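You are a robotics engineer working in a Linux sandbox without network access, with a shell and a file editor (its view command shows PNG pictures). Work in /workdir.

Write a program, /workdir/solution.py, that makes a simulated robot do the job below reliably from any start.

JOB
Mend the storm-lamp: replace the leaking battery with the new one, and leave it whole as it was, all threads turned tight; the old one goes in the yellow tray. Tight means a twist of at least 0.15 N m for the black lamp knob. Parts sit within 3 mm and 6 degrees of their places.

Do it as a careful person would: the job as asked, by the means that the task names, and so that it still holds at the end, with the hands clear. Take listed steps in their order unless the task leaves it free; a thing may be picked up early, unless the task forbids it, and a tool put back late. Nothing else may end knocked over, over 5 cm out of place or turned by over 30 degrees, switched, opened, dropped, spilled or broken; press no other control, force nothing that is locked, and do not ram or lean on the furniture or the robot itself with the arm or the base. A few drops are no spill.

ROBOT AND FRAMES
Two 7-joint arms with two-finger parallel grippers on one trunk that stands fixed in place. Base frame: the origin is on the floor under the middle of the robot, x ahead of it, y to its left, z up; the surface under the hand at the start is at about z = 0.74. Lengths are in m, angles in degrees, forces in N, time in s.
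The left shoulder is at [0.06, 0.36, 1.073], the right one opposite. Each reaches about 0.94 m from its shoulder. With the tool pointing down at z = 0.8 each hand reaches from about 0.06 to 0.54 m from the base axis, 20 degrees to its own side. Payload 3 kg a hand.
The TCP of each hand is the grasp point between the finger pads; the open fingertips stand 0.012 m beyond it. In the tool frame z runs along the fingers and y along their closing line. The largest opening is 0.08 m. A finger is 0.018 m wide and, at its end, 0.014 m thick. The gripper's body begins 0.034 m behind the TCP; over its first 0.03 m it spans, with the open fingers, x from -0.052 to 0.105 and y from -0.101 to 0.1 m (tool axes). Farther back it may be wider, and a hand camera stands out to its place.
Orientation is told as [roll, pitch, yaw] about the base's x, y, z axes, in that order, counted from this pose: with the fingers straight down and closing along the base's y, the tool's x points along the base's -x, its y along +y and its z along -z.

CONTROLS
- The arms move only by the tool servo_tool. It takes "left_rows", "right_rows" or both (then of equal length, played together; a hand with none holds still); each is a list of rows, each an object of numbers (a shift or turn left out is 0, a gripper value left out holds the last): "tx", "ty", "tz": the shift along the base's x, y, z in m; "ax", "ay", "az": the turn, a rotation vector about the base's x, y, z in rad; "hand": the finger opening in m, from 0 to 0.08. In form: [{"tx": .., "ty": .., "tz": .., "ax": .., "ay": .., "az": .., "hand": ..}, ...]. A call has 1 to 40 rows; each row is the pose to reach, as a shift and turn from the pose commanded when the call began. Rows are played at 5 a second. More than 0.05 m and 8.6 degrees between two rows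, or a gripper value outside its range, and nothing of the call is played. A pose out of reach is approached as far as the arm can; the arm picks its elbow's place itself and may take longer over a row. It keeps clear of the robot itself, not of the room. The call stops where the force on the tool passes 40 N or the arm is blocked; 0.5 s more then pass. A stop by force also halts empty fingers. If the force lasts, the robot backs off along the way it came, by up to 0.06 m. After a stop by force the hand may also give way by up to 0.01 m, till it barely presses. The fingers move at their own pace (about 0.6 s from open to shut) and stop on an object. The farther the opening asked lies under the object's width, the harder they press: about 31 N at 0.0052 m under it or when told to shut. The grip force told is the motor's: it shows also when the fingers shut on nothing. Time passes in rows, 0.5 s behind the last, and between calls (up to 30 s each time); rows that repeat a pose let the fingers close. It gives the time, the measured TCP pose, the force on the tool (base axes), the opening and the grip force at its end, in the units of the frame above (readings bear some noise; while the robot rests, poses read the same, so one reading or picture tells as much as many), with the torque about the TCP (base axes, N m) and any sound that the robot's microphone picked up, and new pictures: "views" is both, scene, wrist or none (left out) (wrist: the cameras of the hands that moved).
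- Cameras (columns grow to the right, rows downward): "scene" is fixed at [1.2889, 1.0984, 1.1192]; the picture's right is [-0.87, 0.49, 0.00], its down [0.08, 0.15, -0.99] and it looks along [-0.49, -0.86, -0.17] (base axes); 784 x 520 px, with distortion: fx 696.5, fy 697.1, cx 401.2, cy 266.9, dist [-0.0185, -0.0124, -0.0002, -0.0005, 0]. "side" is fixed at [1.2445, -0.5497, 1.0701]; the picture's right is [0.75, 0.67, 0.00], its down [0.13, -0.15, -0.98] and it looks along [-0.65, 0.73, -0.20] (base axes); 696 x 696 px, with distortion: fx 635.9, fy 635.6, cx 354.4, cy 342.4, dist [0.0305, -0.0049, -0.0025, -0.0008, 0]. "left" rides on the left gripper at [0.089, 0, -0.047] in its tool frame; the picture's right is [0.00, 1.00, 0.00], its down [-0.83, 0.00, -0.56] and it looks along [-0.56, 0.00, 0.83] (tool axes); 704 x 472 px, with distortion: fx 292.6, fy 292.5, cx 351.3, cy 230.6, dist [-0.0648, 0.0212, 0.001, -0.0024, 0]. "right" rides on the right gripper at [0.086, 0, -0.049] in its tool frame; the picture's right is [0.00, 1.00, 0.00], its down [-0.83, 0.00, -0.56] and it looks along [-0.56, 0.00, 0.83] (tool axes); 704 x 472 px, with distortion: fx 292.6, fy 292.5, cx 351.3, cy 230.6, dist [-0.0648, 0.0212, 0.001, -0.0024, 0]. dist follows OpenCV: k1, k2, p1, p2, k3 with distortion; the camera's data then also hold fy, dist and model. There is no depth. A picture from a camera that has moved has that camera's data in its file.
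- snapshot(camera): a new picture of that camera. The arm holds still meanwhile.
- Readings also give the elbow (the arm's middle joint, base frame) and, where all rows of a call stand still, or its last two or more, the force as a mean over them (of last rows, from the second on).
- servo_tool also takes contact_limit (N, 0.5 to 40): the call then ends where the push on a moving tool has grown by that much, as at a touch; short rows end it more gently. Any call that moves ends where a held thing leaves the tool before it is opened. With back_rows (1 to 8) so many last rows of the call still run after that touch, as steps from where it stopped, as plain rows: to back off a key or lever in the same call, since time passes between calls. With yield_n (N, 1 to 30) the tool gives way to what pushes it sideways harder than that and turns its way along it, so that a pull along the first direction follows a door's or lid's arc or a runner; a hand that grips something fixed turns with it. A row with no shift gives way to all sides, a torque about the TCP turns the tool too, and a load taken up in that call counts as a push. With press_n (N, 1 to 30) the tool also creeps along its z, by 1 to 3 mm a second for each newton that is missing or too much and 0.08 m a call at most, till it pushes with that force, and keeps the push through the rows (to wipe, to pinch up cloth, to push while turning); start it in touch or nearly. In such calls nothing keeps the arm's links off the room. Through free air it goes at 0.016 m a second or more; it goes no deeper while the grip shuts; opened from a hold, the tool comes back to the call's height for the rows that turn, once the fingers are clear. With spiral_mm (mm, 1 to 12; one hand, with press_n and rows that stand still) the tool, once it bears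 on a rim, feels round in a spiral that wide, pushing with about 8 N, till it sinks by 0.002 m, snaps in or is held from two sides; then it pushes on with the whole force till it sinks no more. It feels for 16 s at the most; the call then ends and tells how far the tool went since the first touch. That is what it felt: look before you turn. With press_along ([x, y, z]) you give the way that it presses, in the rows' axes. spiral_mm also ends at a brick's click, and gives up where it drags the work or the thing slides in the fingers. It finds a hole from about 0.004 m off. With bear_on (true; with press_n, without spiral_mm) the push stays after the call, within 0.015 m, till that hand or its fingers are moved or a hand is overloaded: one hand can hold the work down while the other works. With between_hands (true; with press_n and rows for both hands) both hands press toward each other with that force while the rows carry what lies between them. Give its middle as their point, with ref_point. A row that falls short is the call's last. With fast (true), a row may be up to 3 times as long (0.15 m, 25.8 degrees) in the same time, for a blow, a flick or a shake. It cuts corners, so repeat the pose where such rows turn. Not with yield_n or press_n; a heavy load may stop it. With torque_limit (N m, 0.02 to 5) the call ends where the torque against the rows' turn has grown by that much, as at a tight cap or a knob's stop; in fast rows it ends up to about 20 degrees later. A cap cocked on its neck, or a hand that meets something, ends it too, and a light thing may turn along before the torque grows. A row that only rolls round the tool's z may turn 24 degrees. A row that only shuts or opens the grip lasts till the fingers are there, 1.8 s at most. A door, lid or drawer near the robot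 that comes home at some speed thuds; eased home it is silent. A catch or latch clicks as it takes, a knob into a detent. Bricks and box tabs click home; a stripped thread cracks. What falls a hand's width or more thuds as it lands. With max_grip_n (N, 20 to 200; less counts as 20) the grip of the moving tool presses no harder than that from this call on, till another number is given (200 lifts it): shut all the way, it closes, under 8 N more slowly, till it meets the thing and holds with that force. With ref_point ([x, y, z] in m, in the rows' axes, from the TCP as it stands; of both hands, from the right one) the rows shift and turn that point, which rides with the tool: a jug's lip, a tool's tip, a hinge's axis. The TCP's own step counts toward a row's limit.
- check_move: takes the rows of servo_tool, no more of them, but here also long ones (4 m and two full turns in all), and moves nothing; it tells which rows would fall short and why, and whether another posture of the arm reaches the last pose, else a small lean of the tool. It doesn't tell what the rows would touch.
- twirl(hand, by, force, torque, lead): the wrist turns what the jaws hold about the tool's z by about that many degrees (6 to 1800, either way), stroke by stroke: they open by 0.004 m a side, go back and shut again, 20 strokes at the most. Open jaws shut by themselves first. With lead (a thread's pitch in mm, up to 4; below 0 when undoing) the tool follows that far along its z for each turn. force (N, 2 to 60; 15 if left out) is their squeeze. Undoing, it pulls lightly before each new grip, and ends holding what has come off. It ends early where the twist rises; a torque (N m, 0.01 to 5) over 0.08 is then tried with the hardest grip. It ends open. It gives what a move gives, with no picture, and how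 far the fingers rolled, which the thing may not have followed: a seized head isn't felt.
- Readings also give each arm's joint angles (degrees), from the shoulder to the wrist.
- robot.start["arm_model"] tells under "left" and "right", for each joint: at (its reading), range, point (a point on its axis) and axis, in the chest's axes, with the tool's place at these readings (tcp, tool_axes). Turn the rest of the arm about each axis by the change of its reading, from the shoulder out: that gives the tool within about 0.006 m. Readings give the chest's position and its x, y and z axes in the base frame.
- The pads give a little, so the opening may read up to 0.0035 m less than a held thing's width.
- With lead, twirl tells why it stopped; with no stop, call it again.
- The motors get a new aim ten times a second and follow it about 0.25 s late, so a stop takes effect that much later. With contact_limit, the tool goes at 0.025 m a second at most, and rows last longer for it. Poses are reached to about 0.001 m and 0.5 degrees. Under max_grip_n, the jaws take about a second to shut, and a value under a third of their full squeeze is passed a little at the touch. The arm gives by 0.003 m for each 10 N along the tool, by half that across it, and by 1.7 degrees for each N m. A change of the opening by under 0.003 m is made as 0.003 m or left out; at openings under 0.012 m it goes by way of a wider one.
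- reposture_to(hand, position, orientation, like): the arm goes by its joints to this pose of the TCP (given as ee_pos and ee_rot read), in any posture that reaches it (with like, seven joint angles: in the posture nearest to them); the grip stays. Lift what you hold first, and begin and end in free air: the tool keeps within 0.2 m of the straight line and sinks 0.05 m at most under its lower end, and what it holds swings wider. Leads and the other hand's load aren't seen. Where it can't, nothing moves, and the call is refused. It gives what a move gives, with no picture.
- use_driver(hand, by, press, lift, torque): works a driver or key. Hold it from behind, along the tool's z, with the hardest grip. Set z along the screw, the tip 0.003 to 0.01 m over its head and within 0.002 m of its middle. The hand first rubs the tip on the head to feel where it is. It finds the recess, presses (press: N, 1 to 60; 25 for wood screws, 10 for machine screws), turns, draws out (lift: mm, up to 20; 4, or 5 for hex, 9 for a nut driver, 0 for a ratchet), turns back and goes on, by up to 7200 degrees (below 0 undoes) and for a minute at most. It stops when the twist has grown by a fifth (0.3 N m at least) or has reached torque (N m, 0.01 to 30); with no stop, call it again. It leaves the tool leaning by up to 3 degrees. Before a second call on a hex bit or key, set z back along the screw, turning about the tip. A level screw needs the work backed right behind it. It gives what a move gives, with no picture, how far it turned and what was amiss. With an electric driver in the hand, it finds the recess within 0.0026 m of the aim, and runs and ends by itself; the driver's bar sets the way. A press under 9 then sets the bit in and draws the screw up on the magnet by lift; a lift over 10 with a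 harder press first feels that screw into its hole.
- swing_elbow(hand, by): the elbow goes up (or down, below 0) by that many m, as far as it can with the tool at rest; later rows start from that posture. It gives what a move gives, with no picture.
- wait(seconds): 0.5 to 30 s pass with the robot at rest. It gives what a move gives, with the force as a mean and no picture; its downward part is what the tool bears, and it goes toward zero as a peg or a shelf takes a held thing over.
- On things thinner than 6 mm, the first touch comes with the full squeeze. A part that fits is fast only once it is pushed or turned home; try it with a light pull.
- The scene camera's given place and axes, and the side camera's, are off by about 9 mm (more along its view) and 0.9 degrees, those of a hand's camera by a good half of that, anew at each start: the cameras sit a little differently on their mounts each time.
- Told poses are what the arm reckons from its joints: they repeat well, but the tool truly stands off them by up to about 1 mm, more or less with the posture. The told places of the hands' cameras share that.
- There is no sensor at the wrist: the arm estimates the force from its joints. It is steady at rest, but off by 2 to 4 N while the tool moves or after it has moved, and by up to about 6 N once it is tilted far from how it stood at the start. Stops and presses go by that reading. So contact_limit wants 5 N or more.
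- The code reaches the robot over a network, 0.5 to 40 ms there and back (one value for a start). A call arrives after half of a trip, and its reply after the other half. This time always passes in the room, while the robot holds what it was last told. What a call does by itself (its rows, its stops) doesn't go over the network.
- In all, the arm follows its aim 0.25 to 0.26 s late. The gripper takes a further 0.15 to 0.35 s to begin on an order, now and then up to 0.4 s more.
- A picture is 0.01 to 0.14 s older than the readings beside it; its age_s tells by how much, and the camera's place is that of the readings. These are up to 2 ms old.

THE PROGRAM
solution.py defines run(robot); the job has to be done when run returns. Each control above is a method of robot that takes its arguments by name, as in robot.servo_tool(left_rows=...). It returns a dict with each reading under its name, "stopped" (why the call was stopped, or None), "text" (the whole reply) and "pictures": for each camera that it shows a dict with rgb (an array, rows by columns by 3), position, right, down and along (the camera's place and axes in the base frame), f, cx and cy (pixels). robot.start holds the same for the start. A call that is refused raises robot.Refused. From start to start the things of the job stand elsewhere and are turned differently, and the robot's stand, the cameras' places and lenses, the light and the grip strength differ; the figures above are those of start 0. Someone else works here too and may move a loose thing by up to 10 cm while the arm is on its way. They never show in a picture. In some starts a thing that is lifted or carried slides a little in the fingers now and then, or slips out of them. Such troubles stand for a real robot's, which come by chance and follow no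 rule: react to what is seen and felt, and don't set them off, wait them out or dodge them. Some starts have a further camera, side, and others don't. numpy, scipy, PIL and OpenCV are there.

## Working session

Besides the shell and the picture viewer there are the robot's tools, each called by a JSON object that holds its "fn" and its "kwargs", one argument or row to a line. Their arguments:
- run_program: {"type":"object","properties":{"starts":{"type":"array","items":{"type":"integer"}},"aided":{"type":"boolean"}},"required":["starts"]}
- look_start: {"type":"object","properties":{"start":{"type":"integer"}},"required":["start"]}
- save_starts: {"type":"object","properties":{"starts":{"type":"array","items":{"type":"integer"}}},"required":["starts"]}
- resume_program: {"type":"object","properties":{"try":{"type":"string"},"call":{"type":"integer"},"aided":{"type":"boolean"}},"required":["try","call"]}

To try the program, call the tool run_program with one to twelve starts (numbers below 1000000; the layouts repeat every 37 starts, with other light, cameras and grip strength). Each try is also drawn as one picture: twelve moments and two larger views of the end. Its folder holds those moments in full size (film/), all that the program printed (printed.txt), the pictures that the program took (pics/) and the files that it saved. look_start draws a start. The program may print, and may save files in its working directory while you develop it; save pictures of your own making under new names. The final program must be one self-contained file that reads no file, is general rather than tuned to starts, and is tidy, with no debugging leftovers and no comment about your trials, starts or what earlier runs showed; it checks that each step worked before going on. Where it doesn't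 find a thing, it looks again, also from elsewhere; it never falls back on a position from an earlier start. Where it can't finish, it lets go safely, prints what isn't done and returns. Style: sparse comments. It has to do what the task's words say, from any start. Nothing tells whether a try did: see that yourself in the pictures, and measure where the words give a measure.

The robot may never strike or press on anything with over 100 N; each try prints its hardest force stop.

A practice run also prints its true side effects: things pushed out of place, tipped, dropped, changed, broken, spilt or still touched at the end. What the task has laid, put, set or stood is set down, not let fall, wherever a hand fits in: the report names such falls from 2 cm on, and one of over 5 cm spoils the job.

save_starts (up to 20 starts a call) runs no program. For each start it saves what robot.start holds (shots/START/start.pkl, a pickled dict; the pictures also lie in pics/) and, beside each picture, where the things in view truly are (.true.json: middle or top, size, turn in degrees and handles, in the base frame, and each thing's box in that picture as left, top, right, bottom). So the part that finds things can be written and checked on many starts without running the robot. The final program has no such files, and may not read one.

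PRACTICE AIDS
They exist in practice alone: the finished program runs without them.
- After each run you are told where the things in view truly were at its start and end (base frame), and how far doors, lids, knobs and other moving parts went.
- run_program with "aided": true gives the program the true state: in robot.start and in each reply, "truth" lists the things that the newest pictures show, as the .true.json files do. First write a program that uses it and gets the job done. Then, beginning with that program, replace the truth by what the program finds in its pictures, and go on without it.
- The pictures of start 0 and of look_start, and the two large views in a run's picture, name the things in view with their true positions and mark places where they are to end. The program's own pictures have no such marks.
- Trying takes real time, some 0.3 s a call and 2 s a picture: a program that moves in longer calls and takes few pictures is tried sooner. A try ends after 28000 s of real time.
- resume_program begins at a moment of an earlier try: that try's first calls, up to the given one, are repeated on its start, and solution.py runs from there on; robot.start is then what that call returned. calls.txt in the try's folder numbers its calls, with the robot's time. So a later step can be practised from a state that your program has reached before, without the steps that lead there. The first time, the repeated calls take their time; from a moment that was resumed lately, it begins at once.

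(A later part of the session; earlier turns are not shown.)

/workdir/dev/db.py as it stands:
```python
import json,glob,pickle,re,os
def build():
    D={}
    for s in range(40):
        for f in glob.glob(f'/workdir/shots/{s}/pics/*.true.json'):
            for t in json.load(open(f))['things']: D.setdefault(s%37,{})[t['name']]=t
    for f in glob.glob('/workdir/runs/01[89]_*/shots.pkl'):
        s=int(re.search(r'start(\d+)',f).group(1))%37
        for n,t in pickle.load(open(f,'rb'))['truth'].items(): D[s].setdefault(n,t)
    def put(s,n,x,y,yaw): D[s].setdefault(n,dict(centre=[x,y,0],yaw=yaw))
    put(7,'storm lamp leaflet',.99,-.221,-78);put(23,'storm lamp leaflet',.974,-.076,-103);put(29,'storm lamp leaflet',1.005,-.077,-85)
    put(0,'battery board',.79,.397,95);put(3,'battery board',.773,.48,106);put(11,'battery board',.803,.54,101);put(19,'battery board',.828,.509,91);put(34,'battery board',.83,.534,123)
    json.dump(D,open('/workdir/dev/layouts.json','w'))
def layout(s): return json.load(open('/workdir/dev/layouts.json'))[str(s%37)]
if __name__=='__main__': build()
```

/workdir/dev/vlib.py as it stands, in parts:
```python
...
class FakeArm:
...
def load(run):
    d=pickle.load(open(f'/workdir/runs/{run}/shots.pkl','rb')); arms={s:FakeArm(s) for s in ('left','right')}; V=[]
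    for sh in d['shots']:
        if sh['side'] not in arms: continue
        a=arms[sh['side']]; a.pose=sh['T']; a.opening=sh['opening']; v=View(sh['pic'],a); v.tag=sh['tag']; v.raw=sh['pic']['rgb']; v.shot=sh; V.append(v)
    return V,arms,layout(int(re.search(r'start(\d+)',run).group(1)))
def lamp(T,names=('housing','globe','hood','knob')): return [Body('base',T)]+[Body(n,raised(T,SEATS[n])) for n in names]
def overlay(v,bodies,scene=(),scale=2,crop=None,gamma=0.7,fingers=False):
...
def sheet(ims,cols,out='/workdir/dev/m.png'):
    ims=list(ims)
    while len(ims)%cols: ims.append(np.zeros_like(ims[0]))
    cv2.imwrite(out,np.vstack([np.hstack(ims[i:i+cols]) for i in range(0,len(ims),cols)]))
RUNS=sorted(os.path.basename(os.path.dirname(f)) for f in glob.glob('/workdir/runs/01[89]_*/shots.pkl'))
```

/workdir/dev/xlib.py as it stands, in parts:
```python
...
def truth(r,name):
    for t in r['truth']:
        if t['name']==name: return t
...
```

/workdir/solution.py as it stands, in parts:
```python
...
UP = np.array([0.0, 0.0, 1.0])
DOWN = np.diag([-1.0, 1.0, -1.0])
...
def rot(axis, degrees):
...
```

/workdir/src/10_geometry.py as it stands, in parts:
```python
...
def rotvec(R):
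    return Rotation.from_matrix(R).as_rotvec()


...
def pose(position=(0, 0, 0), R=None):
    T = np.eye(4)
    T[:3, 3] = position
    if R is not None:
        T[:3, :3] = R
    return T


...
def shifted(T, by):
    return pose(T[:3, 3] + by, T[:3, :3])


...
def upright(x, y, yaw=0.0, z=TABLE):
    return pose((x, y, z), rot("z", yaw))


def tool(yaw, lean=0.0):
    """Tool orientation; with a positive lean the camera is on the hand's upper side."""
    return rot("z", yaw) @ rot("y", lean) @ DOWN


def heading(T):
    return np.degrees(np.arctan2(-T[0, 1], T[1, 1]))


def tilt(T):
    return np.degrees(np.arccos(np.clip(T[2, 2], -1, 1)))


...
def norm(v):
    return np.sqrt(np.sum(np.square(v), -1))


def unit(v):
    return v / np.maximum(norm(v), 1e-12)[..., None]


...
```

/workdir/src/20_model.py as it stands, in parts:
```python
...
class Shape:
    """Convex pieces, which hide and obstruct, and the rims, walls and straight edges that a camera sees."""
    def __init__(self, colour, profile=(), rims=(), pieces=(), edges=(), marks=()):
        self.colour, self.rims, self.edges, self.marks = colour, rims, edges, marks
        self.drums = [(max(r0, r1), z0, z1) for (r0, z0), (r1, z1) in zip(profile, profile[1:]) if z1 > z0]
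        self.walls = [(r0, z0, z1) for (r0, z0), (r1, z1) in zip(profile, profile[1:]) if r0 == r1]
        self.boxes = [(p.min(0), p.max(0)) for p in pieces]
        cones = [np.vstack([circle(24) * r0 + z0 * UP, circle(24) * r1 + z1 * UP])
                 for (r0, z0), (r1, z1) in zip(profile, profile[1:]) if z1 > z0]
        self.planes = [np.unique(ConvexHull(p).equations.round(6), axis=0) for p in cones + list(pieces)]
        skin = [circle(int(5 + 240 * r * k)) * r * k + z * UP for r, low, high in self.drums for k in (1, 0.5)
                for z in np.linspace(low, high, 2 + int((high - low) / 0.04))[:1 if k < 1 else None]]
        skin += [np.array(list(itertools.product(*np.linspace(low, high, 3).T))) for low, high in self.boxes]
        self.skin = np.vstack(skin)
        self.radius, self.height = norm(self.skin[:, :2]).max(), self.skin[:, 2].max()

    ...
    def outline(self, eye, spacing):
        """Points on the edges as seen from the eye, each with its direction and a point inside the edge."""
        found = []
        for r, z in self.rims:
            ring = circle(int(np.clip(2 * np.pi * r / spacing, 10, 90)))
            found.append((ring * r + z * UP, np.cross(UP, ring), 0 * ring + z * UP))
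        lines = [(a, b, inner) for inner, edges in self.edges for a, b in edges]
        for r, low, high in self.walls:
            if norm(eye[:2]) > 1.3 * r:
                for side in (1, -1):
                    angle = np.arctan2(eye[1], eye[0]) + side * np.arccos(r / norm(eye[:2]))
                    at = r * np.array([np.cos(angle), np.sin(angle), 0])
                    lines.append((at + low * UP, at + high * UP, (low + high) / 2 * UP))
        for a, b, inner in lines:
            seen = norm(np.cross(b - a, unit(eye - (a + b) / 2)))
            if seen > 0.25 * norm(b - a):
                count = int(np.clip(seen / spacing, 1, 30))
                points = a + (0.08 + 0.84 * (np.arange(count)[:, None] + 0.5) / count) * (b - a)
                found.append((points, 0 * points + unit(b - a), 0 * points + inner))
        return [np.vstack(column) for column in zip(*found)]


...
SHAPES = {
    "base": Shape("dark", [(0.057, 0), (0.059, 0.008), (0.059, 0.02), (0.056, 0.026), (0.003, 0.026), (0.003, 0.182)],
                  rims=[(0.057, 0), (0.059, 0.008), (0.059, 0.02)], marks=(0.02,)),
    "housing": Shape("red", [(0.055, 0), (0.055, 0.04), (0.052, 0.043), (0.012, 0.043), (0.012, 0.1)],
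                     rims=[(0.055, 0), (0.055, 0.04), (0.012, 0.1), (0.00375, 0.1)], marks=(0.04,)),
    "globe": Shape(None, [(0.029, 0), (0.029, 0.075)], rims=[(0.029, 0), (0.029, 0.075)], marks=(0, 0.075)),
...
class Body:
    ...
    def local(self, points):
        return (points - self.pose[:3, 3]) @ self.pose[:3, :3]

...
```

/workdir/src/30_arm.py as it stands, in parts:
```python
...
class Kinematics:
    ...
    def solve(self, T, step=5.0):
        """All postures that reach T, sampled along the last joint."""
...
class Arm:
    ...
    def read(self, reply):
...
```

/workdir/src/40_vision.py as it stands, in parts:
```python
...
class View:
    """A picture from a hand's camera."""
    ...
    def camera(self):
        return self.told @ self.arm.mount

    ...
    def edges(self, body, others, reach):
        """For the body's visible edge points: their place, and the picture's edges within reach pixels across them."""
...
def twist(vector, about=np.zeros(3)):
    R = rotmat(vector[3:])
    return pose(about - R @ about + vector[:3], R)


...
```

View /workdir/dev/m.png

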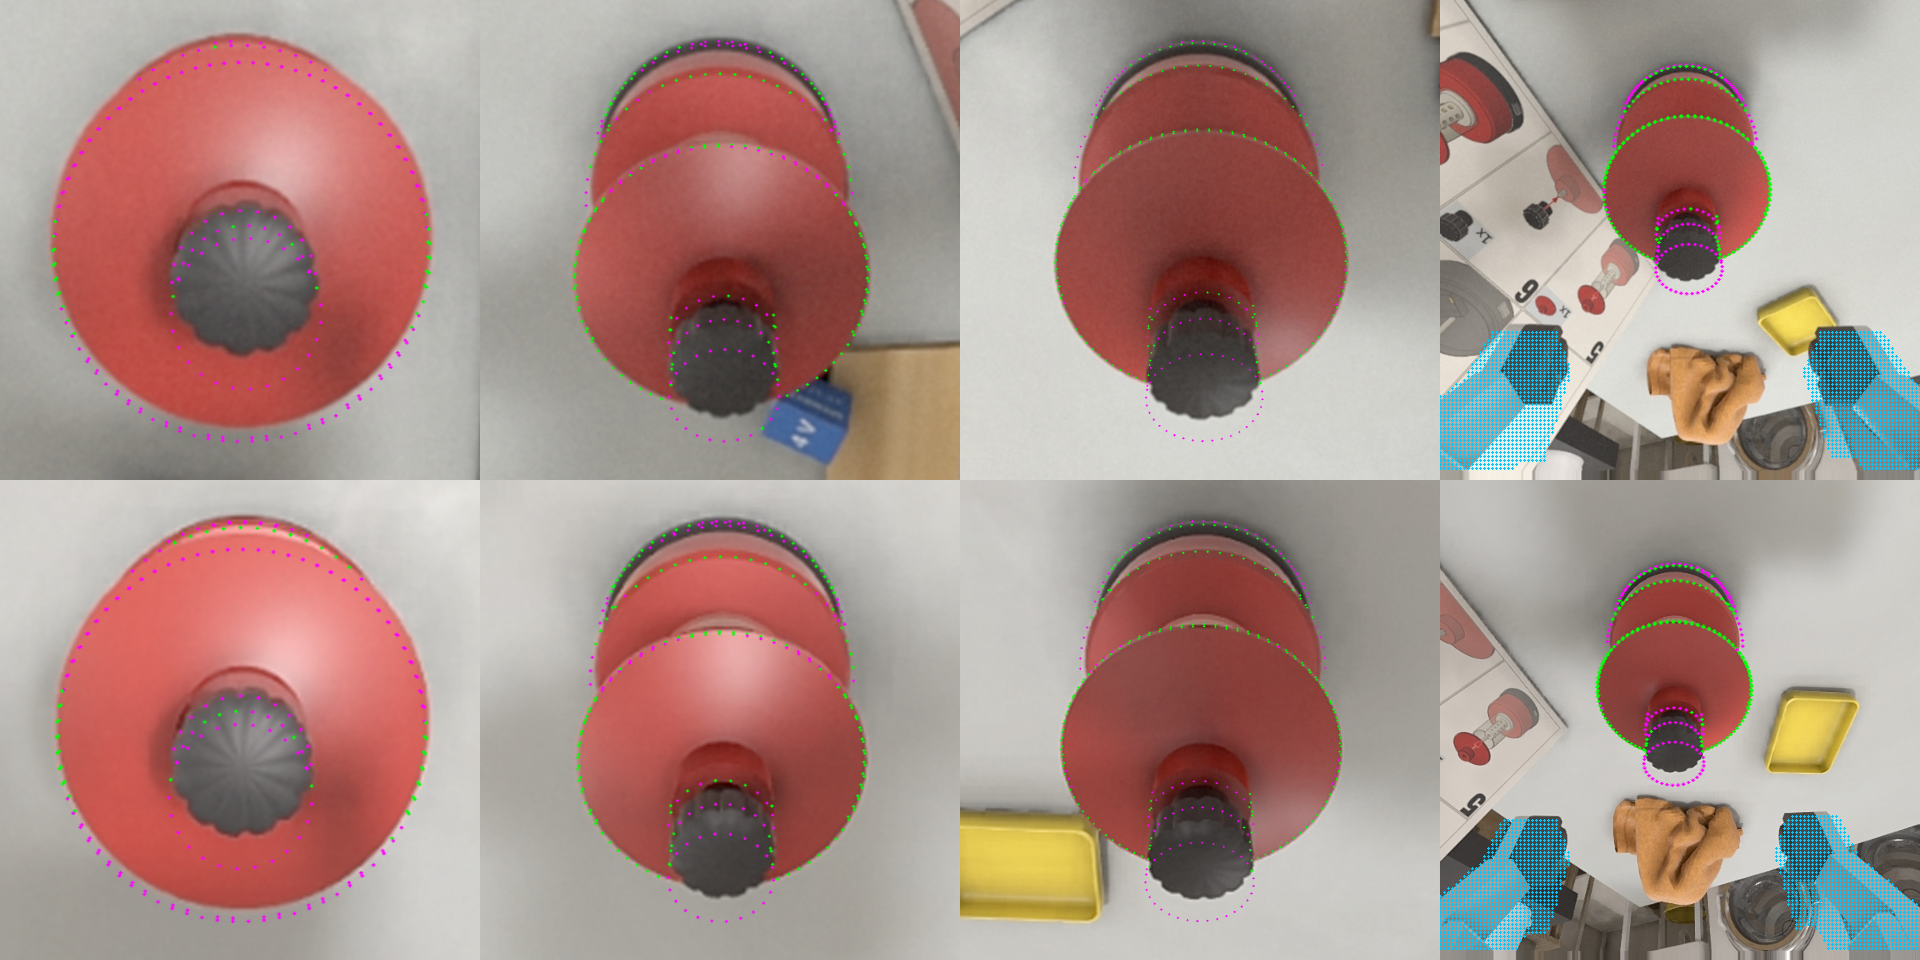

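```bash
cd /workdir/dev && cat >> vlib.py <<'EOF'
NAMES={'storm lamp base':'base','red lamp housing':'housing','frosted lamp globe':'globe','red lamp hood':'hood','black lamp knob':'knob','leaking battery':'old battery','new battery':'new battery','yellow tray':'tray','storm lamp leaflet':'leaflet'}
def old7(names,arm=None):
    arm=arm or FakeArm('right'); V=[]
    for n in names:
        d=pickle.load(open(f'/workdir/dev/all/{n}.pkl','rb')); st=d['state']
        arm.pose=pose(st['right_ee_pos'],Rotation.from_euler('xyz',st['right_ee_rot'],degrees=True).as_matrix()@DOWN); arm.opening=st['right_opening']
        v=View(d['pic'],arm); v.raw=d['pic']['rgb']; v.tag=n; v.truth={NAMES[t['name']]:t for t in d['truth'] if t['name'] in NAMES}; V.append(v)
    return V,arm
def true_body(n,t): return Body(n,upright(t['centre'][0],t['centre'][1],t['yaw'],t['foot_top_z'][0]))
EOF
python - <<'EOF'
from vlib import *
for n in sorted(os.listdir('all')):
    n=n[:-4]
    if re.search(r'_s\d',n): continue
    v=old7([n])[0][0]
    print(n,(v.tool[:3,3]*1000).round(),round(heading(v.tool)),round(180-tilt(v.tool)),round(v.opening*1000),{k[:4]:(round(t['centre'][0]*1000),round(t['centre'][1]*1000),round(t['foot_top_z'][0]*1000)) for k,t in v.truth.items() if k not in('tray','leaflet','new battery')})
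EOF
```

```text
003_a0 [ 691. -134. 1051.] 0 0 80 {'base': (691, -134, 740), 'hous': (691, -134, 766), 'glob': (691, -134, 808), 'hood': (691, -134, 876), 'knob': (691, -134, 911)}
003_a1 [ 690. -134.  969.] 0 0 80 {'base': (691, -134, 740), 'hous': (691, -134, 766), 'glob': (691, -134, 808), 'hood': (691, -134, 876), 'knob': (691, -134, 911)}
003_a2 [ 691. -134.  928.] 0 0 50 {'base': (691, -134, 740), 'hous': (691, -134, 766), 'glob': (691, -134, 808), 'hood': (691, -134, 876), 'knob': (691, -134, 911)}
003_a3 [ 691. -135.  928.] 0 0 28 {'base': (691, -134, 740), 'hous': (691, -134, 766), 'glob': (691, -134, 808), 'hood': (691, -134, 876), 'knob': (691, -134, 911)}
003_a4 [ 691. -134.  930.] -130 1 44 {'base': (690, -134, 740), 'hous': (690, -134, 766), 'glob': (690, -134, 808), 'hood': (690, -133, 876), 'knob': (690, -134, 914)}
006_b0 [ 691. -138. 1000.] 0 0 28 {'base': (691, -138, 740), 'hous': (691, -138, 766), 'glob': (691, -138, 808), 'hood': (691, -138, 876), 'knob': (691, -137, 983)}
006_b1 [ 691. -138. 1000.] 0 0 60 {'base': (691, -138, 740), 'hous': (691, -138, 766), 'glob': (691, -138, 808), 'hood': (691, -138, 876), 'knob': (560, -50, 740)}
006_b2 [ 691. -138.  941.] 0 0 60 {'base': (691, -138, 740), 'hous': (691, -138, 766), 'glob': (691, -138, 808), 'hood': (691, -138, 876), 'knob': (560, -50, 740)}
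006_b3 [ 631. -139.  901.] -1 45 80 {'base': (691, -138, 740), 'hous': (691, -138, 766), 'glob': (691, -138, 808), 'hood': (691, -138, 876), 'knob': (560, -50, 740)}
006_b4 [ 692. -139.  907.] 0 0 60 {'base': (691, -138, 740), 'hous': (691, -138, 766), 'glob': (691, -138, 808), 'hood': (691, -138, 876), 'knob': (560, -50, 740)}
006_b5 [ 692. -138.  909.] 0 0 29 {'base': (691, -138, 740), 'hous': (691, -138, 766), 'glob': (691, -137, 808), 'hood': (691, -138, 876), 'knob': (560, -50, 740)}
006_b6 [ 691. -138.  998.] 0 0 29 {'base': (691, -138, 740), 'hous': (691, -138, 766), 'glob': (691, -138, 808), 'hood': (689, -138, 964), 'knob': (560, -50, 740)}
006_b7 [ 690. -139. 1001.] 0 0 60 {'base': (691, -138, 740), 'hous': (691, -138, 766), 'glob': (691, -138, 808), 'hood': (559, -170, 740), 'knob': (560, -50, 740)}
006_b8 [ 691. -137.  940.] 0 0 80 {'base': (691, -138, 740), 'hous': (691, -138, 766), 'glob': (691, -138, 808), 'hood': (559, -170, 740), 'knob': (560, -50, 740)}
006_b9 [ 631. -137.  899.] -1 45 80 {'base': (691, -138, 740), 'hous': (691, -138, 766), 'glob': (691, -138, 808), 'hood': (559, -170, 740), 'knob': (560, -50, 740)}
006_hood_above [ 560. -170.  831.] 0 0 60 {'base': (691, -138, 740), 'hous': (691, -138, 766), 'glob': (691, -138, 808), 'hood': (559, -170, 740), 'knob': (560, -50, 740)}
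006_hood_low [ 560. -169.  782.] 0 0 29 {'base': (691, -138, 740), 'hous': (691, -138, 766), 'glob': (691, -138, 808), 'hood': (558, -168, 748), 'knob': (560, -50, 740)}
006_hood_put [ 560. -170.  774.] 0 0 60 {'base': (691, -138, 740), 'hous': (691, -138, 766), 'glob': (691, -138, 808), 'hood': (559, -170, 740), 'knob': (560, -50, 740)}
006_knob_above [560. -50. 818.] 0 0 60 {'base': (691, -138, 740), 'hous': (691, -138, 766), 'glob': (691, -138, 808), 'hood': (691, -138, 876), 'knob': (560, -50, 740)}
006_knob_low [560. -50. 768.] 0 0 28 {'base': (691, -138, 740), 'hous': (691, -138, 766), 'glob': (691, -138, 808), 'hood': (691, -138, 876), 'knob': (559, -50, 751)}
006_knob_put [561. -50. 757.] 0 0 60 {'base': (691, -138, 740), 'hous': (691, -138, 766), 'glob': (691, -138, 808), 'hood': (691, -138, 876), 'knob': (560, -50, 740)}
008_c0 [ 690. -138.  999.] 180 38 80 {'base': (691, -138, 740), 'hous': (691, -138, 766), 'glob': (691, -138, 808), 'hood': (559, -170, 740), 'knob': (560, -50, 740)}
008_c1 [ 691. -138.  930.] -180 38 80 {'base': (691, -138, 740), 'hous': (691, -138, 766), 'glob': (691, -138, 808), 'hood': (559, -170, 740), 'knob': (560, -50, 740)}
008_c10 [ 691. -138. 1030.] -180 38 24 {'base': (691, -138, 740), 'hous': (692, -138, 936), 'glob': (660, -300, 740), 'hood': (559, -170, 740), 'knob': (560, -50, 740)}
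008_c11 [ 691.  -39. 1030.] -180 38 24 {'base': (691, -138, 740), 'hous': (691, -39, 936), 'glob': (660, -300, 740), 'hood': (559, -170, 740), 'knob': (560, -50, 740), 'old ': (707, -156, 766)}
008_c2 [ 691. -138.  877.] 180 38 80 {'base': (691, -138, 740), 'hous': (691, -138, 766), 'glob': (691, -138, 808), 'hood': (559, -170, 740), 'knob': (560, -50, 740)}
008_c3 [ 691. -138.  877.] 180 38 57 {'base': (691, -138, 740), 'hous': (691, -138, 766), 'glob': (691, -138, 808), 'hood': (559, -170, 740), 'knob': (560, -50, 740)}
008_c4 [ 691. -139. 1010.] 180 38 58 {'base': (691, -138, 740), 'hous': (691, -138, 766), 'glob': (691, -138, 941), 'hood': (559, -170, 740), 'knob': (560, -50, 740)}
008_c5 [ 692. -138. 1000.] 180 38 80 {'base': (691, -138, 740), 'hous': (691, -138, 766), 'glob': (660, -300, 740), 'hood': (559, -170, 740), 'knob': (560, -50, 740)}
008_c6 [ 691. -137.  920.] -180 38 60 {'base': (691, -138, 740), 'hous': (691, -138, 766), 'glob': (660, -300, 740), 'hood': (559, -170, 740), 'knob': (560, -50, 740)}
008_c7 [ 691. -138.  859.] -180 38 60 {'base': (691, -138, 740), 'hous': (691, -138, 766), 'glob': (660, -300, 740), 'hood': (559, -170, 740), 'knob': (560, -50, 740)}
008_c8 [ 691. -138.  859.] 180 38 24 {'base': (691, -138, 740), 'hous': (691, -138, 766), 'glob': (660, -300, 740), 'hood': (559, -170, 740), 'knob': (560, -50, 740)}
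008_c9 [ 691. -138.  910.] -180 38 24 {'base': (691, -138, 740), 'hous': (692, -138, 817), 'glob': (660, -300, 740), 'hood': (559, -170, 740), 'knob': (560, -50, 740)}
008_globe_above [ 660. -300.  869.] -180 38 80 {'base': (691, -138, 740), 'hous': (691, -138, 766), 'glob': (660, -300, 740), 'hood': (559, -170, 740), 'knob': (560, -50, 740)}
008_globe_low [ 660. -301.  818.] -180 38 58 {'base': (691, -138, 740), 'hous': (691, -138, 766), 'glob': (660, -300, 749), 'hood': (559, -170, 740), 'knob': (560, -50, 740)}
008_globe_put [ 660. -300.  809.] 180 38 80 {'base': (691, -138, 740), 'hous': (691, -138, 766), 'glob': (660, -300, 740), 'hood': (559, -170, 740), 'knob': (560, -50, 740)}
008_housing_low [ 691.  -36. 1030.] -180 38 24 {'base': (691, -138, 740), 'hous': (691, -36, 936), 'glob': (660, -300, 740), 'hood': (559, -170, 740), 'knob': (560, -50, 740), 'old ': (707, -156, 766)}
009_d0 [ 691. -137. 1000.] 180 38 60 {'base': (691, -138, 740), 'hous': (661, 0, 740), 'glob': (660, -300, 740), 'hood': (559, -170, 740), 'knob': (560, -50, 740), 'old ': (707, -156, 766)}
009_d1 [ 651. -138.  899.] 180 38 60 {'base': (691, -138, 740), 'hous': (661, 0, 740), 'glob': (660, -300, 740), 'hood': (559, -170, 740), 'knob': (560, -50, 740), 'old ': (707, -156, 766)}
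009_d2 [ 724. -176.  896.] 131 0 60 {'base': (691, -138, 740), 'hous': (661, 0, 740), 'glob': (660, -300, 740), 'hood': (559, -170, 740), 'knob': (560, -50, 740), 'old ': (707, -156, 766)}
009_d3 [ 654. -171.  895.] 41 0 60 {'base': (691, -138, 740), 'hous': (661, 0, 740), 'glob': (660, -300, 740), 'hood': (559, -170, 740), 'knob': (560, -50, 740), 'old ': (707, -156, 766)}
009_d4 [657. -99. 895.] -49 0 60 {'base': (691, -138, 740), 'hous': (661, 0, 740), 'glob': (660, -300, 740), 'hood': (559, -170, 740), 'knob': (560, -50, 740), 'old ': (707, -156, 766)}
009_housing_above [660.  -0. 893.] -180 38 60 {'base': (691, -138, 740), 'hous': (661, 0, 740), 'glob': (660, -300, 740), 'hood': (559, -170, 740), 'knob': (560, -50, 740), 'old ': (707, -156, 766)}
009_housing_low [659.   1. 843.] -180 38 24 {'base': (691, -138, 740), 'hous': (660, 1, 749), 'glob': (660, -300, 740), 'hood': (559, -170, 740), 'knob': (560, -50, 740), 'old ': (707, -156, 766)}
009_housing_put [660.  -0. 834.] 180 38 60 {'base': (691, -138, 740), 'hous': (661, 0, 740), 'glob': (660, -300, 740), 'hood': (559, -170, 740), 'knob': (560, -50, 740), 'old ': (707, -156, 766)}
011_f0 [ 721. -172.  841.] 131 35 60 {'base': (691, -138, 740), 'hous': (661, 0, 740), 'glob': (660, -300, 740), 'hood': (559, -170, 740), 'knob': (560, -50, 740), 'old ': (707, -156, 766)}
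011_f1 [ 709. -158.  792.] 131 35 60 {'base': (691, -138, 740), 'hous': (661, 0, 740), 'glob': (660, -300, 740), 'hood': (559, -170, 740), 'knob': (560, -50, 740), 'old ': (707, -156, 766)}
011_f2 [ 709. -158.  792.] 131 35 40 {'base': (691, -138, 740), 'hous': (661, 0, 740), 'glob': (660, -300, 740), 'hood': (559, -170, 740), 'knob': (560, -50, 740), 'old ': (707, -156, 766)}
011_f3 [ 709. -158.  829.] 131 35 40 {'base': (691, -138, 740), 'hous': (661, 0, 740), 'glob': (660, -300, 740), 'hood': (559, -170, 740), 'knob': (560, -50, 740), 'old ': (707, -155, 803)}
011_f4 [ 660. -139.  921.] -180 38 40 {'base': (691, -138, 740), 'hous': (661, 0, 740), 'glob': (660, -300, 740), 'hood': (559, -170, 740), 'knob': (560, -50, 740), 'old ': (668, -138, 898)}
013_g0 [ 691. -138. 1000.] 180 38 60 {'base': (691, -138, 740), 'hous': (691, -137, 766), 'glob': (660, -300, 740), 'hood': (559, -170, 740), 'knob': (560, -50, 740), 'old ': (706, -156, 766)}
013_g1 [ 691. -139. 1000.] 180 38 80 {'base': (691, -138, 740), 'hous': (690, -138, 766), 'glob': (690, -137, 808), 'hood': (559, -170, 740), 'knob': (560, -50, 740), 'old ': (706, -156, 766)}
013_g2 [ 691. -138. 1001.] 0 0 60 {'base': (690, -137, 740), 'hous': (690, -138, 766), 'glob': (691, -138, 808), 'hood': (690, -138, 876), 'knob': (560, -50, 740), 'old ': (706, -157, 766)}
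```

```bash
cd /workdir/dev && python - <<'EOF'
from vlib import *
V,a=old7(['006_b3','006_b9','009_d3','008_c5']); ims=[]
for v in V:
    B=[true_body(n,t) for n,t in v.truth.items() if n in('base','housing','globe','hood','knob','old battery') and abs(t['centre'][0]-.7)<.02 and abs(t['centre'][1]+.14)<.03]
    ims.append(overlay(v,B,crop=700,scale=3,gamma=0.6))
sheet(ims,2)
EOF
```

```text
(no output)
```

View /workdir/dev/m.png

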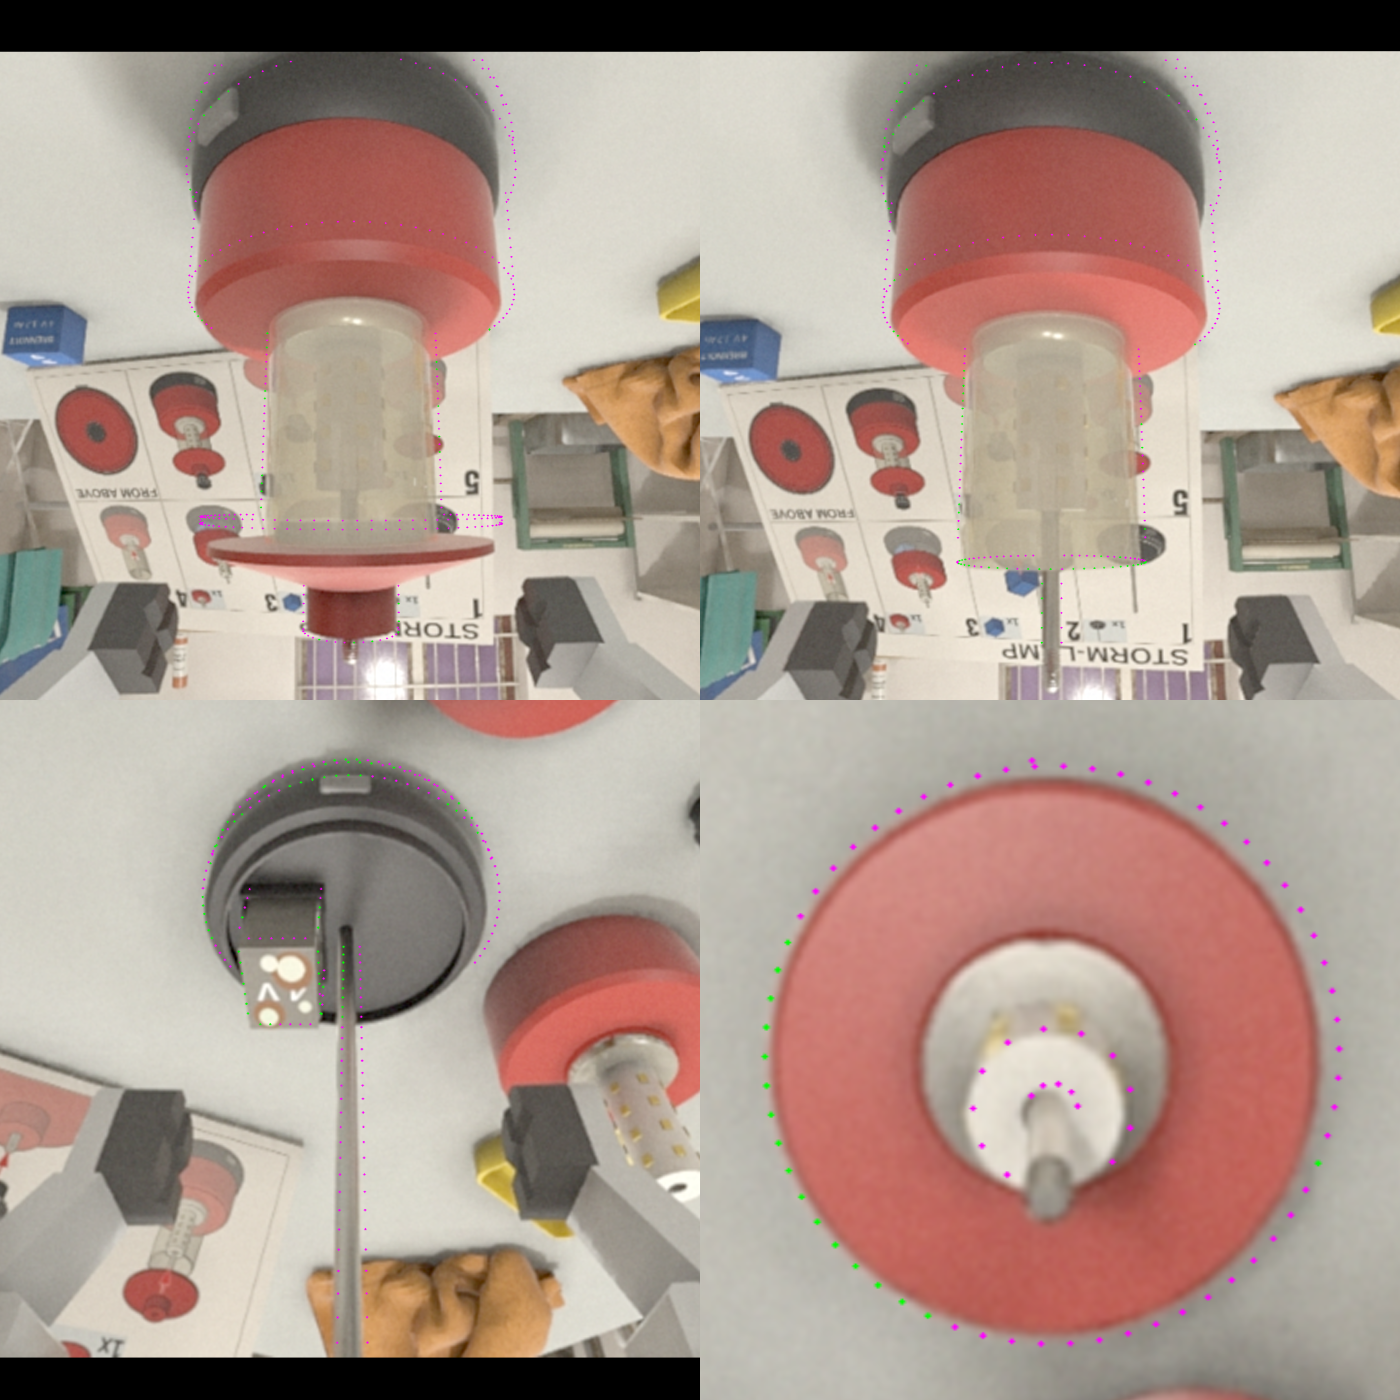

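```bash
cd /workdir && python - <<'EOF'
s=open('src/20_model.py').read()
s=s.replace("self.walls = [(r0, z0, z1) for (r0, z0), (r1, z1) in zip(profile, profile[1:]) if r0 == r1]",
"self.walls = [(a, b) for a, b in zip(profile, profile[1:]) if abs(b[0] - a[0]) < 0.3 * (b[1] - a[1])]")
old=s[s.index("        for r, low, high in self.walls:"):s.index("        for a, b, inner in lines:")]
new='''        for (r0, z0), (r1, z1) in self.walls:
            graze = (r0 + (r1 - r0) * (eye[2] - z0) / (z1 - z0)) / (norm(eye[:2]) + 1e-9)
            for side in (1, -1) if abs(graze) < 0.8 else ():
                out = rot("z", np.degrees(np.arctan2(eye[1], eye[0]) + side * np.arccos(graze)))[:, 0]
                lines.append((r0 * out + z0 * UP, r1 * out + z1 * UP, (z0 + z1) / 2 * UP))
'''
s=s.replace(old,new); open('src/20_model.py','w').write(s)
EOF
cd dev && cat > ba.py <<'EOF'
from vlib import *
import copy
P=dict(rb0=.058,rb1=.057,zb1=.02,rb2=.054,rod=.003,rh0=.054,rh1=.0515,zh1=.045,rh2=.048,zh2=.048,rc=.025,zc=.048,col=.012,zcol=.1,bore=.00375,
       rg0=.027,rg1=.029,zg1=.075,rgi=.0275,rr=.046,zr0=.007,zr1=.010,boss=.015,zboss=.035,hb=.00375,rs=.008,zk0=.011,rk0=.013,rk1=.013,zk1=.023)
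if os.path.exists('P.pkl'): P.update(pickle.load(open('P.pkl','rb')))
D={'base':('dark',[('rb0',0),('rb1','zb1'),('rb2',.026),('rod',.026),('rod',.182)],[('rb0',0),('rb1','zb1')]),
   'housing':('red',[('rh0',0),('rh1','zh1'),('rh2','zh2'),('col','zh2'),('col','zcol')],[('rh0',0),('rh1','zh1'),('rh2','zh2'),('rc','zc'),('col','zcol'),('bore','zcol')]),
   'globe':(None,[('rg0',0),('rg1','zg1')],[('rg0',0),('rg1','zg1'),('rgi','zg1')]),
   'hood':('red',[('rr','zr0'),('rr','zr1'),('boss',.02),('boss','zboss')],[('rr','zr0'),('rr','zr1'),('boss','zboss'),('hb','zboss')]),
   'knob':('dark',[('rs',0),('rs','zk0'),('rk0','zk0'),('rk1','zk1')],[('rs',0),('rk0','zk0'),('rk1','zk1')])}
val=lambda p:tuple(P.get(x,x) for x in p)
def rebuild():
    for n,(c,pr,rims) in D.items(): SHAPES[n]=Shape(c,[val(p) for p in pr],[val(p) for p in rims],marks=SHAPES[n].marks)
rebuild(); names=list(P); groups=[]; arms=[]
for run in RUNS:
    V,A,th=load(run); a=[v for v in V if v.tag=='calib'][0].arm; c=th['storm lamp base']['centre']; a.doubt=0.004
    groups.append((lamp(upright(c[0],c[1])),[v for v in V if v.arm is a and v.tag=='calib'],[])); arms.append(a)
a7=FakeArm('right'); arms.append(a7)
def g7(views,parts):
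    V,_=old7(views,a7); t=V[0].truth; B=[true_body(n,t[n]) for n in parts]; groups.append((B,V,[true_body(n,x) for n,x in t.items() if n not in parts]))
g7(['003_a0','003_a1','003_a2'],['base','housing','globe','hood','knob']); g7(['006_b1','006_b2','006_b3','006_b4'],['base','housing','globe','hood'])
g7(['006_b7','006_b8','006_b9','008_c0','008_c1','008_c2'],['base','housing','globe']); g7(['008_c5','008_c6','008_c7','008_globe_above','008_globe_low'],['base','housing'])
R=['009_d0','009_d1','009_d2','009_d3','009_d4','009_housing_above','009_housing_put','011_f0','011_f1']
for n in ('base','housing','globe','hood','knob'): g7(R+dict(globe=['008_globe_above','008_globe_put'],hood=['006_hood_above','006_hood_put','008_c2','008_c7'],knob=['006_knob_above','006_knob_put','006_hood_put','006_hood_above']).get(n,[]),[n])
NP=len(P); N=NP+6*len(arms)+2*len(groups); tot=np.zeros(N)
sp=np.r_[np.full(NP,0.002),np.tile(np.repeat([0.003,0.005],3),len(arms)),np.full(2*len(groups),0.002)]
first=not os.path.exists('P.pkl')
for span in (14,10,8,6,4,3,3,2,2,2):
    rows=[]; tags=[]
    for gi,(B,V,scene) in enumerate(groups):
        for v in V:
            ai=NP+6*arms.index(v.arm)
            for b in B:
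                c,pr,rims=D[b.name]; full=SHAPES[b.name]
                for el in [(r,) for r in rims]+[(p,q) for p,q in zip(pr,pr[1:]) if (val(p),val(q)) in full.walls]:
                    s=copy.copy(full); s.rims=[val(el[0])] if len(el)==1 else []; s.walls=[] if len(el)==1 else [(val(el[0]),val(el[1]))]; b.shape=s
                    try: f=v.edges(b,[o for o in B+scene if o is not b],span)
                    except ValueError: f=None
                    b.shape=full
                    if not f or len(f)<5: continue
                    pts,cc,pull,place,w=f; wp=pull@v.camera[:3,:3].T; loc=b.local(pts); rad=unit((loc*[1,1,0])@b.pose[:3,:3].T)
                    J=np.zeros((len(pts),N),np.float32); dr=(wp*rad).sum(1)
                    if len(el)==1:
                        for k,d in zip(el[0],(dr,wp[:,2])):
                            if k in P: J[:,names.index(k)]+=d
                    else:
                        t=(loc[:,2]-val(el[0])[1])/(val(el[1])[1]-val(el[0])[1]); J[:,names.index(el[0][0])]+=dr*(1-t); J[:,names.index(el[1][0])]+=dr*t
                    J[:,ai:ai+3]=-pull; J[:,ai+3:ai+6]=-np.cross(cc,pull); o=NP+6*len(arms)+2*gi; J[:,o:o+2]=wp[:,:2]
                    rows.append((J*sp,place,w)); tags+=[str(el)]*len(pts)
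    J,place,weight=(np.vstack(c) for c in zip(*rows)); step=np.zeros(N)
    for width in np.geomspace(max(span/2,1),max(span/4,0.8),6):
        vote=weight*np.exp(-0.5*((place-(J@step)[:,None])/width)**2); match=vote.sum(1); aim=(vote*place).sum(1)/np.maximum(match,1e-9); trust=match/(match+0.25)/(1.5+0.5*width)**2
        step=np.linalg.solve(J.T@(J*trust[:,None])+np.eye(N),J.T@(trust*aim)-tot)
    tot+=step; mv=step*sp
    for i,k in enumerate(names): P[k]+=mv[i]
    rebuild()
    for i,a in enumerate(arms): a.mount=a.mount@twist(mv[NP+6*i:NP+6*i+6])
    for gi,(B,V,scene) in enumerate(groups):
        o=NP+6*len(arms)+2*gi
        for b in B+scene: b.shape=SHAPES[b.name]
        for b in B: b.pose=shifted(b.pose,np.r_[mv[o:o+2],0])
print({k:round(float(v)*1000,2) for k,v in P.items()}); pickle.dump(P,open('P.pkl','wb')); tags=np.array(tags)
print({t:(int((tags==t).sum()),round(float(np.minimum(match[tags==t]/0.6,1).mean()),2)) for t in dict.fromkeys(tags)})
for a in arms: print(a.mount[:3,3]*1000,np.degrees(rotvec(a.mount[:3,:3])))
print((tot*sp)[NP+6*len(arms):].reshape(-1,2).round(4).T*1000); pickle.dump(a7.mount,open('m7.pkl','wb'))
pick=[(0,0),(0,2),(12,2),(13,2),(15,3),(16,6),(17,-1),(18,-3),(19,-3),(19,-2),(14,1),(15,7)]
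sheet([overlay(groups[g][1][i],groups[g][0],groups[g][2],crop=480,scale=3,gamma=0.6) for g,i in pick],4)
EOF
rm -f P.pkl; python ba.py >/dev/null; python ba.py | sed 's/np.str_//g'
```

```text
{'rb0': 57.08, 'rb1': 57.85, 'zb1': 3.64, 'rb2': 58.53, 'rod': 2.9, 'rh0': 54.93, 'rh1': 54.7, 'zh1': 37.21, 'rh2': 54.7, 'zh2': 37.21, 'rc': 25.55, 'zc': 41.78, 'col': 12.03, 'zcol': 99.97, 'bore': 3.64, 'rg0': 29.33, 'rg1': 27.88, 'zg1': 74.49, 'rgi': 27.82, 'rr': 47.01, 'zr0': 9.36, 'zr1': 9.36, 'boss': 14.88, 'zboss': 34.55, 'hb': 3.42, 'rs': 8.97, 'zk0': 12.58, 'rk0': 13.78, 'rk1': 13.81, 'zk1': 22.46}
{("(('rr', 'zr0'),)"): (5703, 0.91), ("(('rr', 'zr1'),)"): (5703, 0.91), ("(('boss', 'zboss'),)"): (1270, 0.73), ("(('rk0', 'zk0'),)"): (1134, 0.74), ("(('rk1', 'zk1'),)"): (2174, 0.73), ("(('rb0', 0),)"): (655, 0.74), ("(('rb1', 'zb1'),)"): (1426, 0.81), ("(('rb1', 'zb1'), ('rb2', 0.026))"): (101, 0.78), ("(('rh1', 'zh1'),)"): (2521, 0.89), ("(('rh2', 'zh2'),)"): (2521, 0.89), ("(('rh0', 0), ('rh1', 'zh1'))"): (211, 0.9), ("(('rr', 'zr0'), ('rr', 'zr1'))"): (108, 0.98), ("(('boss', 0.02), ('boss', 'zboss'))"): (236, 0.68), ("(('rk0', 'zk0'), ('rk1', 'zk1'))"): (204, 0.95), ("(('rg0', 0),)"): (666, 0.52), ("(('rs', 0), ('rs', 'zk0'))"): (18, 0.57), ("(('rb0', 0), ('rb1', 'zb1'))"): (11, 0.26), ("(('rg1', 'zg1'),)"): (550, 0.58), ("(('rgi', 'zg1'),)"): (549, 0.58), ("(('rg0', 0), ('rg1', 'zg1'))"): (202, 0.65), ("(('rod', 0.026), ('rod', 0.182))"): (295, 0.46), ("(('rc', 'zc'),)"): (301, 0.53), ("(('col', 'zcol'),)"): (126, 0.3), ("(('bore', 'zcol'),)"): (58, 0.29), ("(('col', 'zh2'), ('col', 'zcol'))"): (87, 0.28), ("(('rh0', 0),)"): (124, 0.85), ("(('hb', 'zboss'),)"): (80, 0.85), ("(('rs', 0),)"): (68, 0.85)}
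[-3.11  1.32  6.33] [-0.64 -0.09 -0.36]
[ 3.67  0.55 20.88] [-0.23  0.41  0.18]
[-3.28  1.56  5.44] [-0.07  0.4  -0.13]
[ 5.82  2.5  -9.83] [-0.08 -0.04 -0.39]
[-0.97  0.23  1.7 ] [-0.03 -0.56  0.09]
[1.84 5.47 2.51] [0.18 0.76 0.2 ]
[-3.52  1.08  4.11] [-0.34 -0.01  0.62]
[-0.31  1.42 -7.25] [-0.25  0.07 -0.14]
[ 2.46 -4.72 -7.43] [0.16 0.33 0.78]
[ 0.44 -2.32  1.54] [0.05 0.46 0.16]
[ 3.15  6.19 -1.19] [0.44 0.42 0.14]
[ 0.73 -2.8  -7.51] [0.2  0.12 0.59]
[[ 0.9 -0.2  0.9 -0.6  0.5  0.6  0.2  1.9 -0.9 -0.4 -0.3  0.5  0.7  0.9  0.7  1.4  0.4 -0.9  0.1  1. ]
 [-0.2 -1.3  1.   0.5  0.3 -0.5 -2.3 -1.  -0.5 -1.  -0.7 -0.3  0.6  0.3  0.5 -0.4  0.7 -0.5  0.2  0.2]]
```

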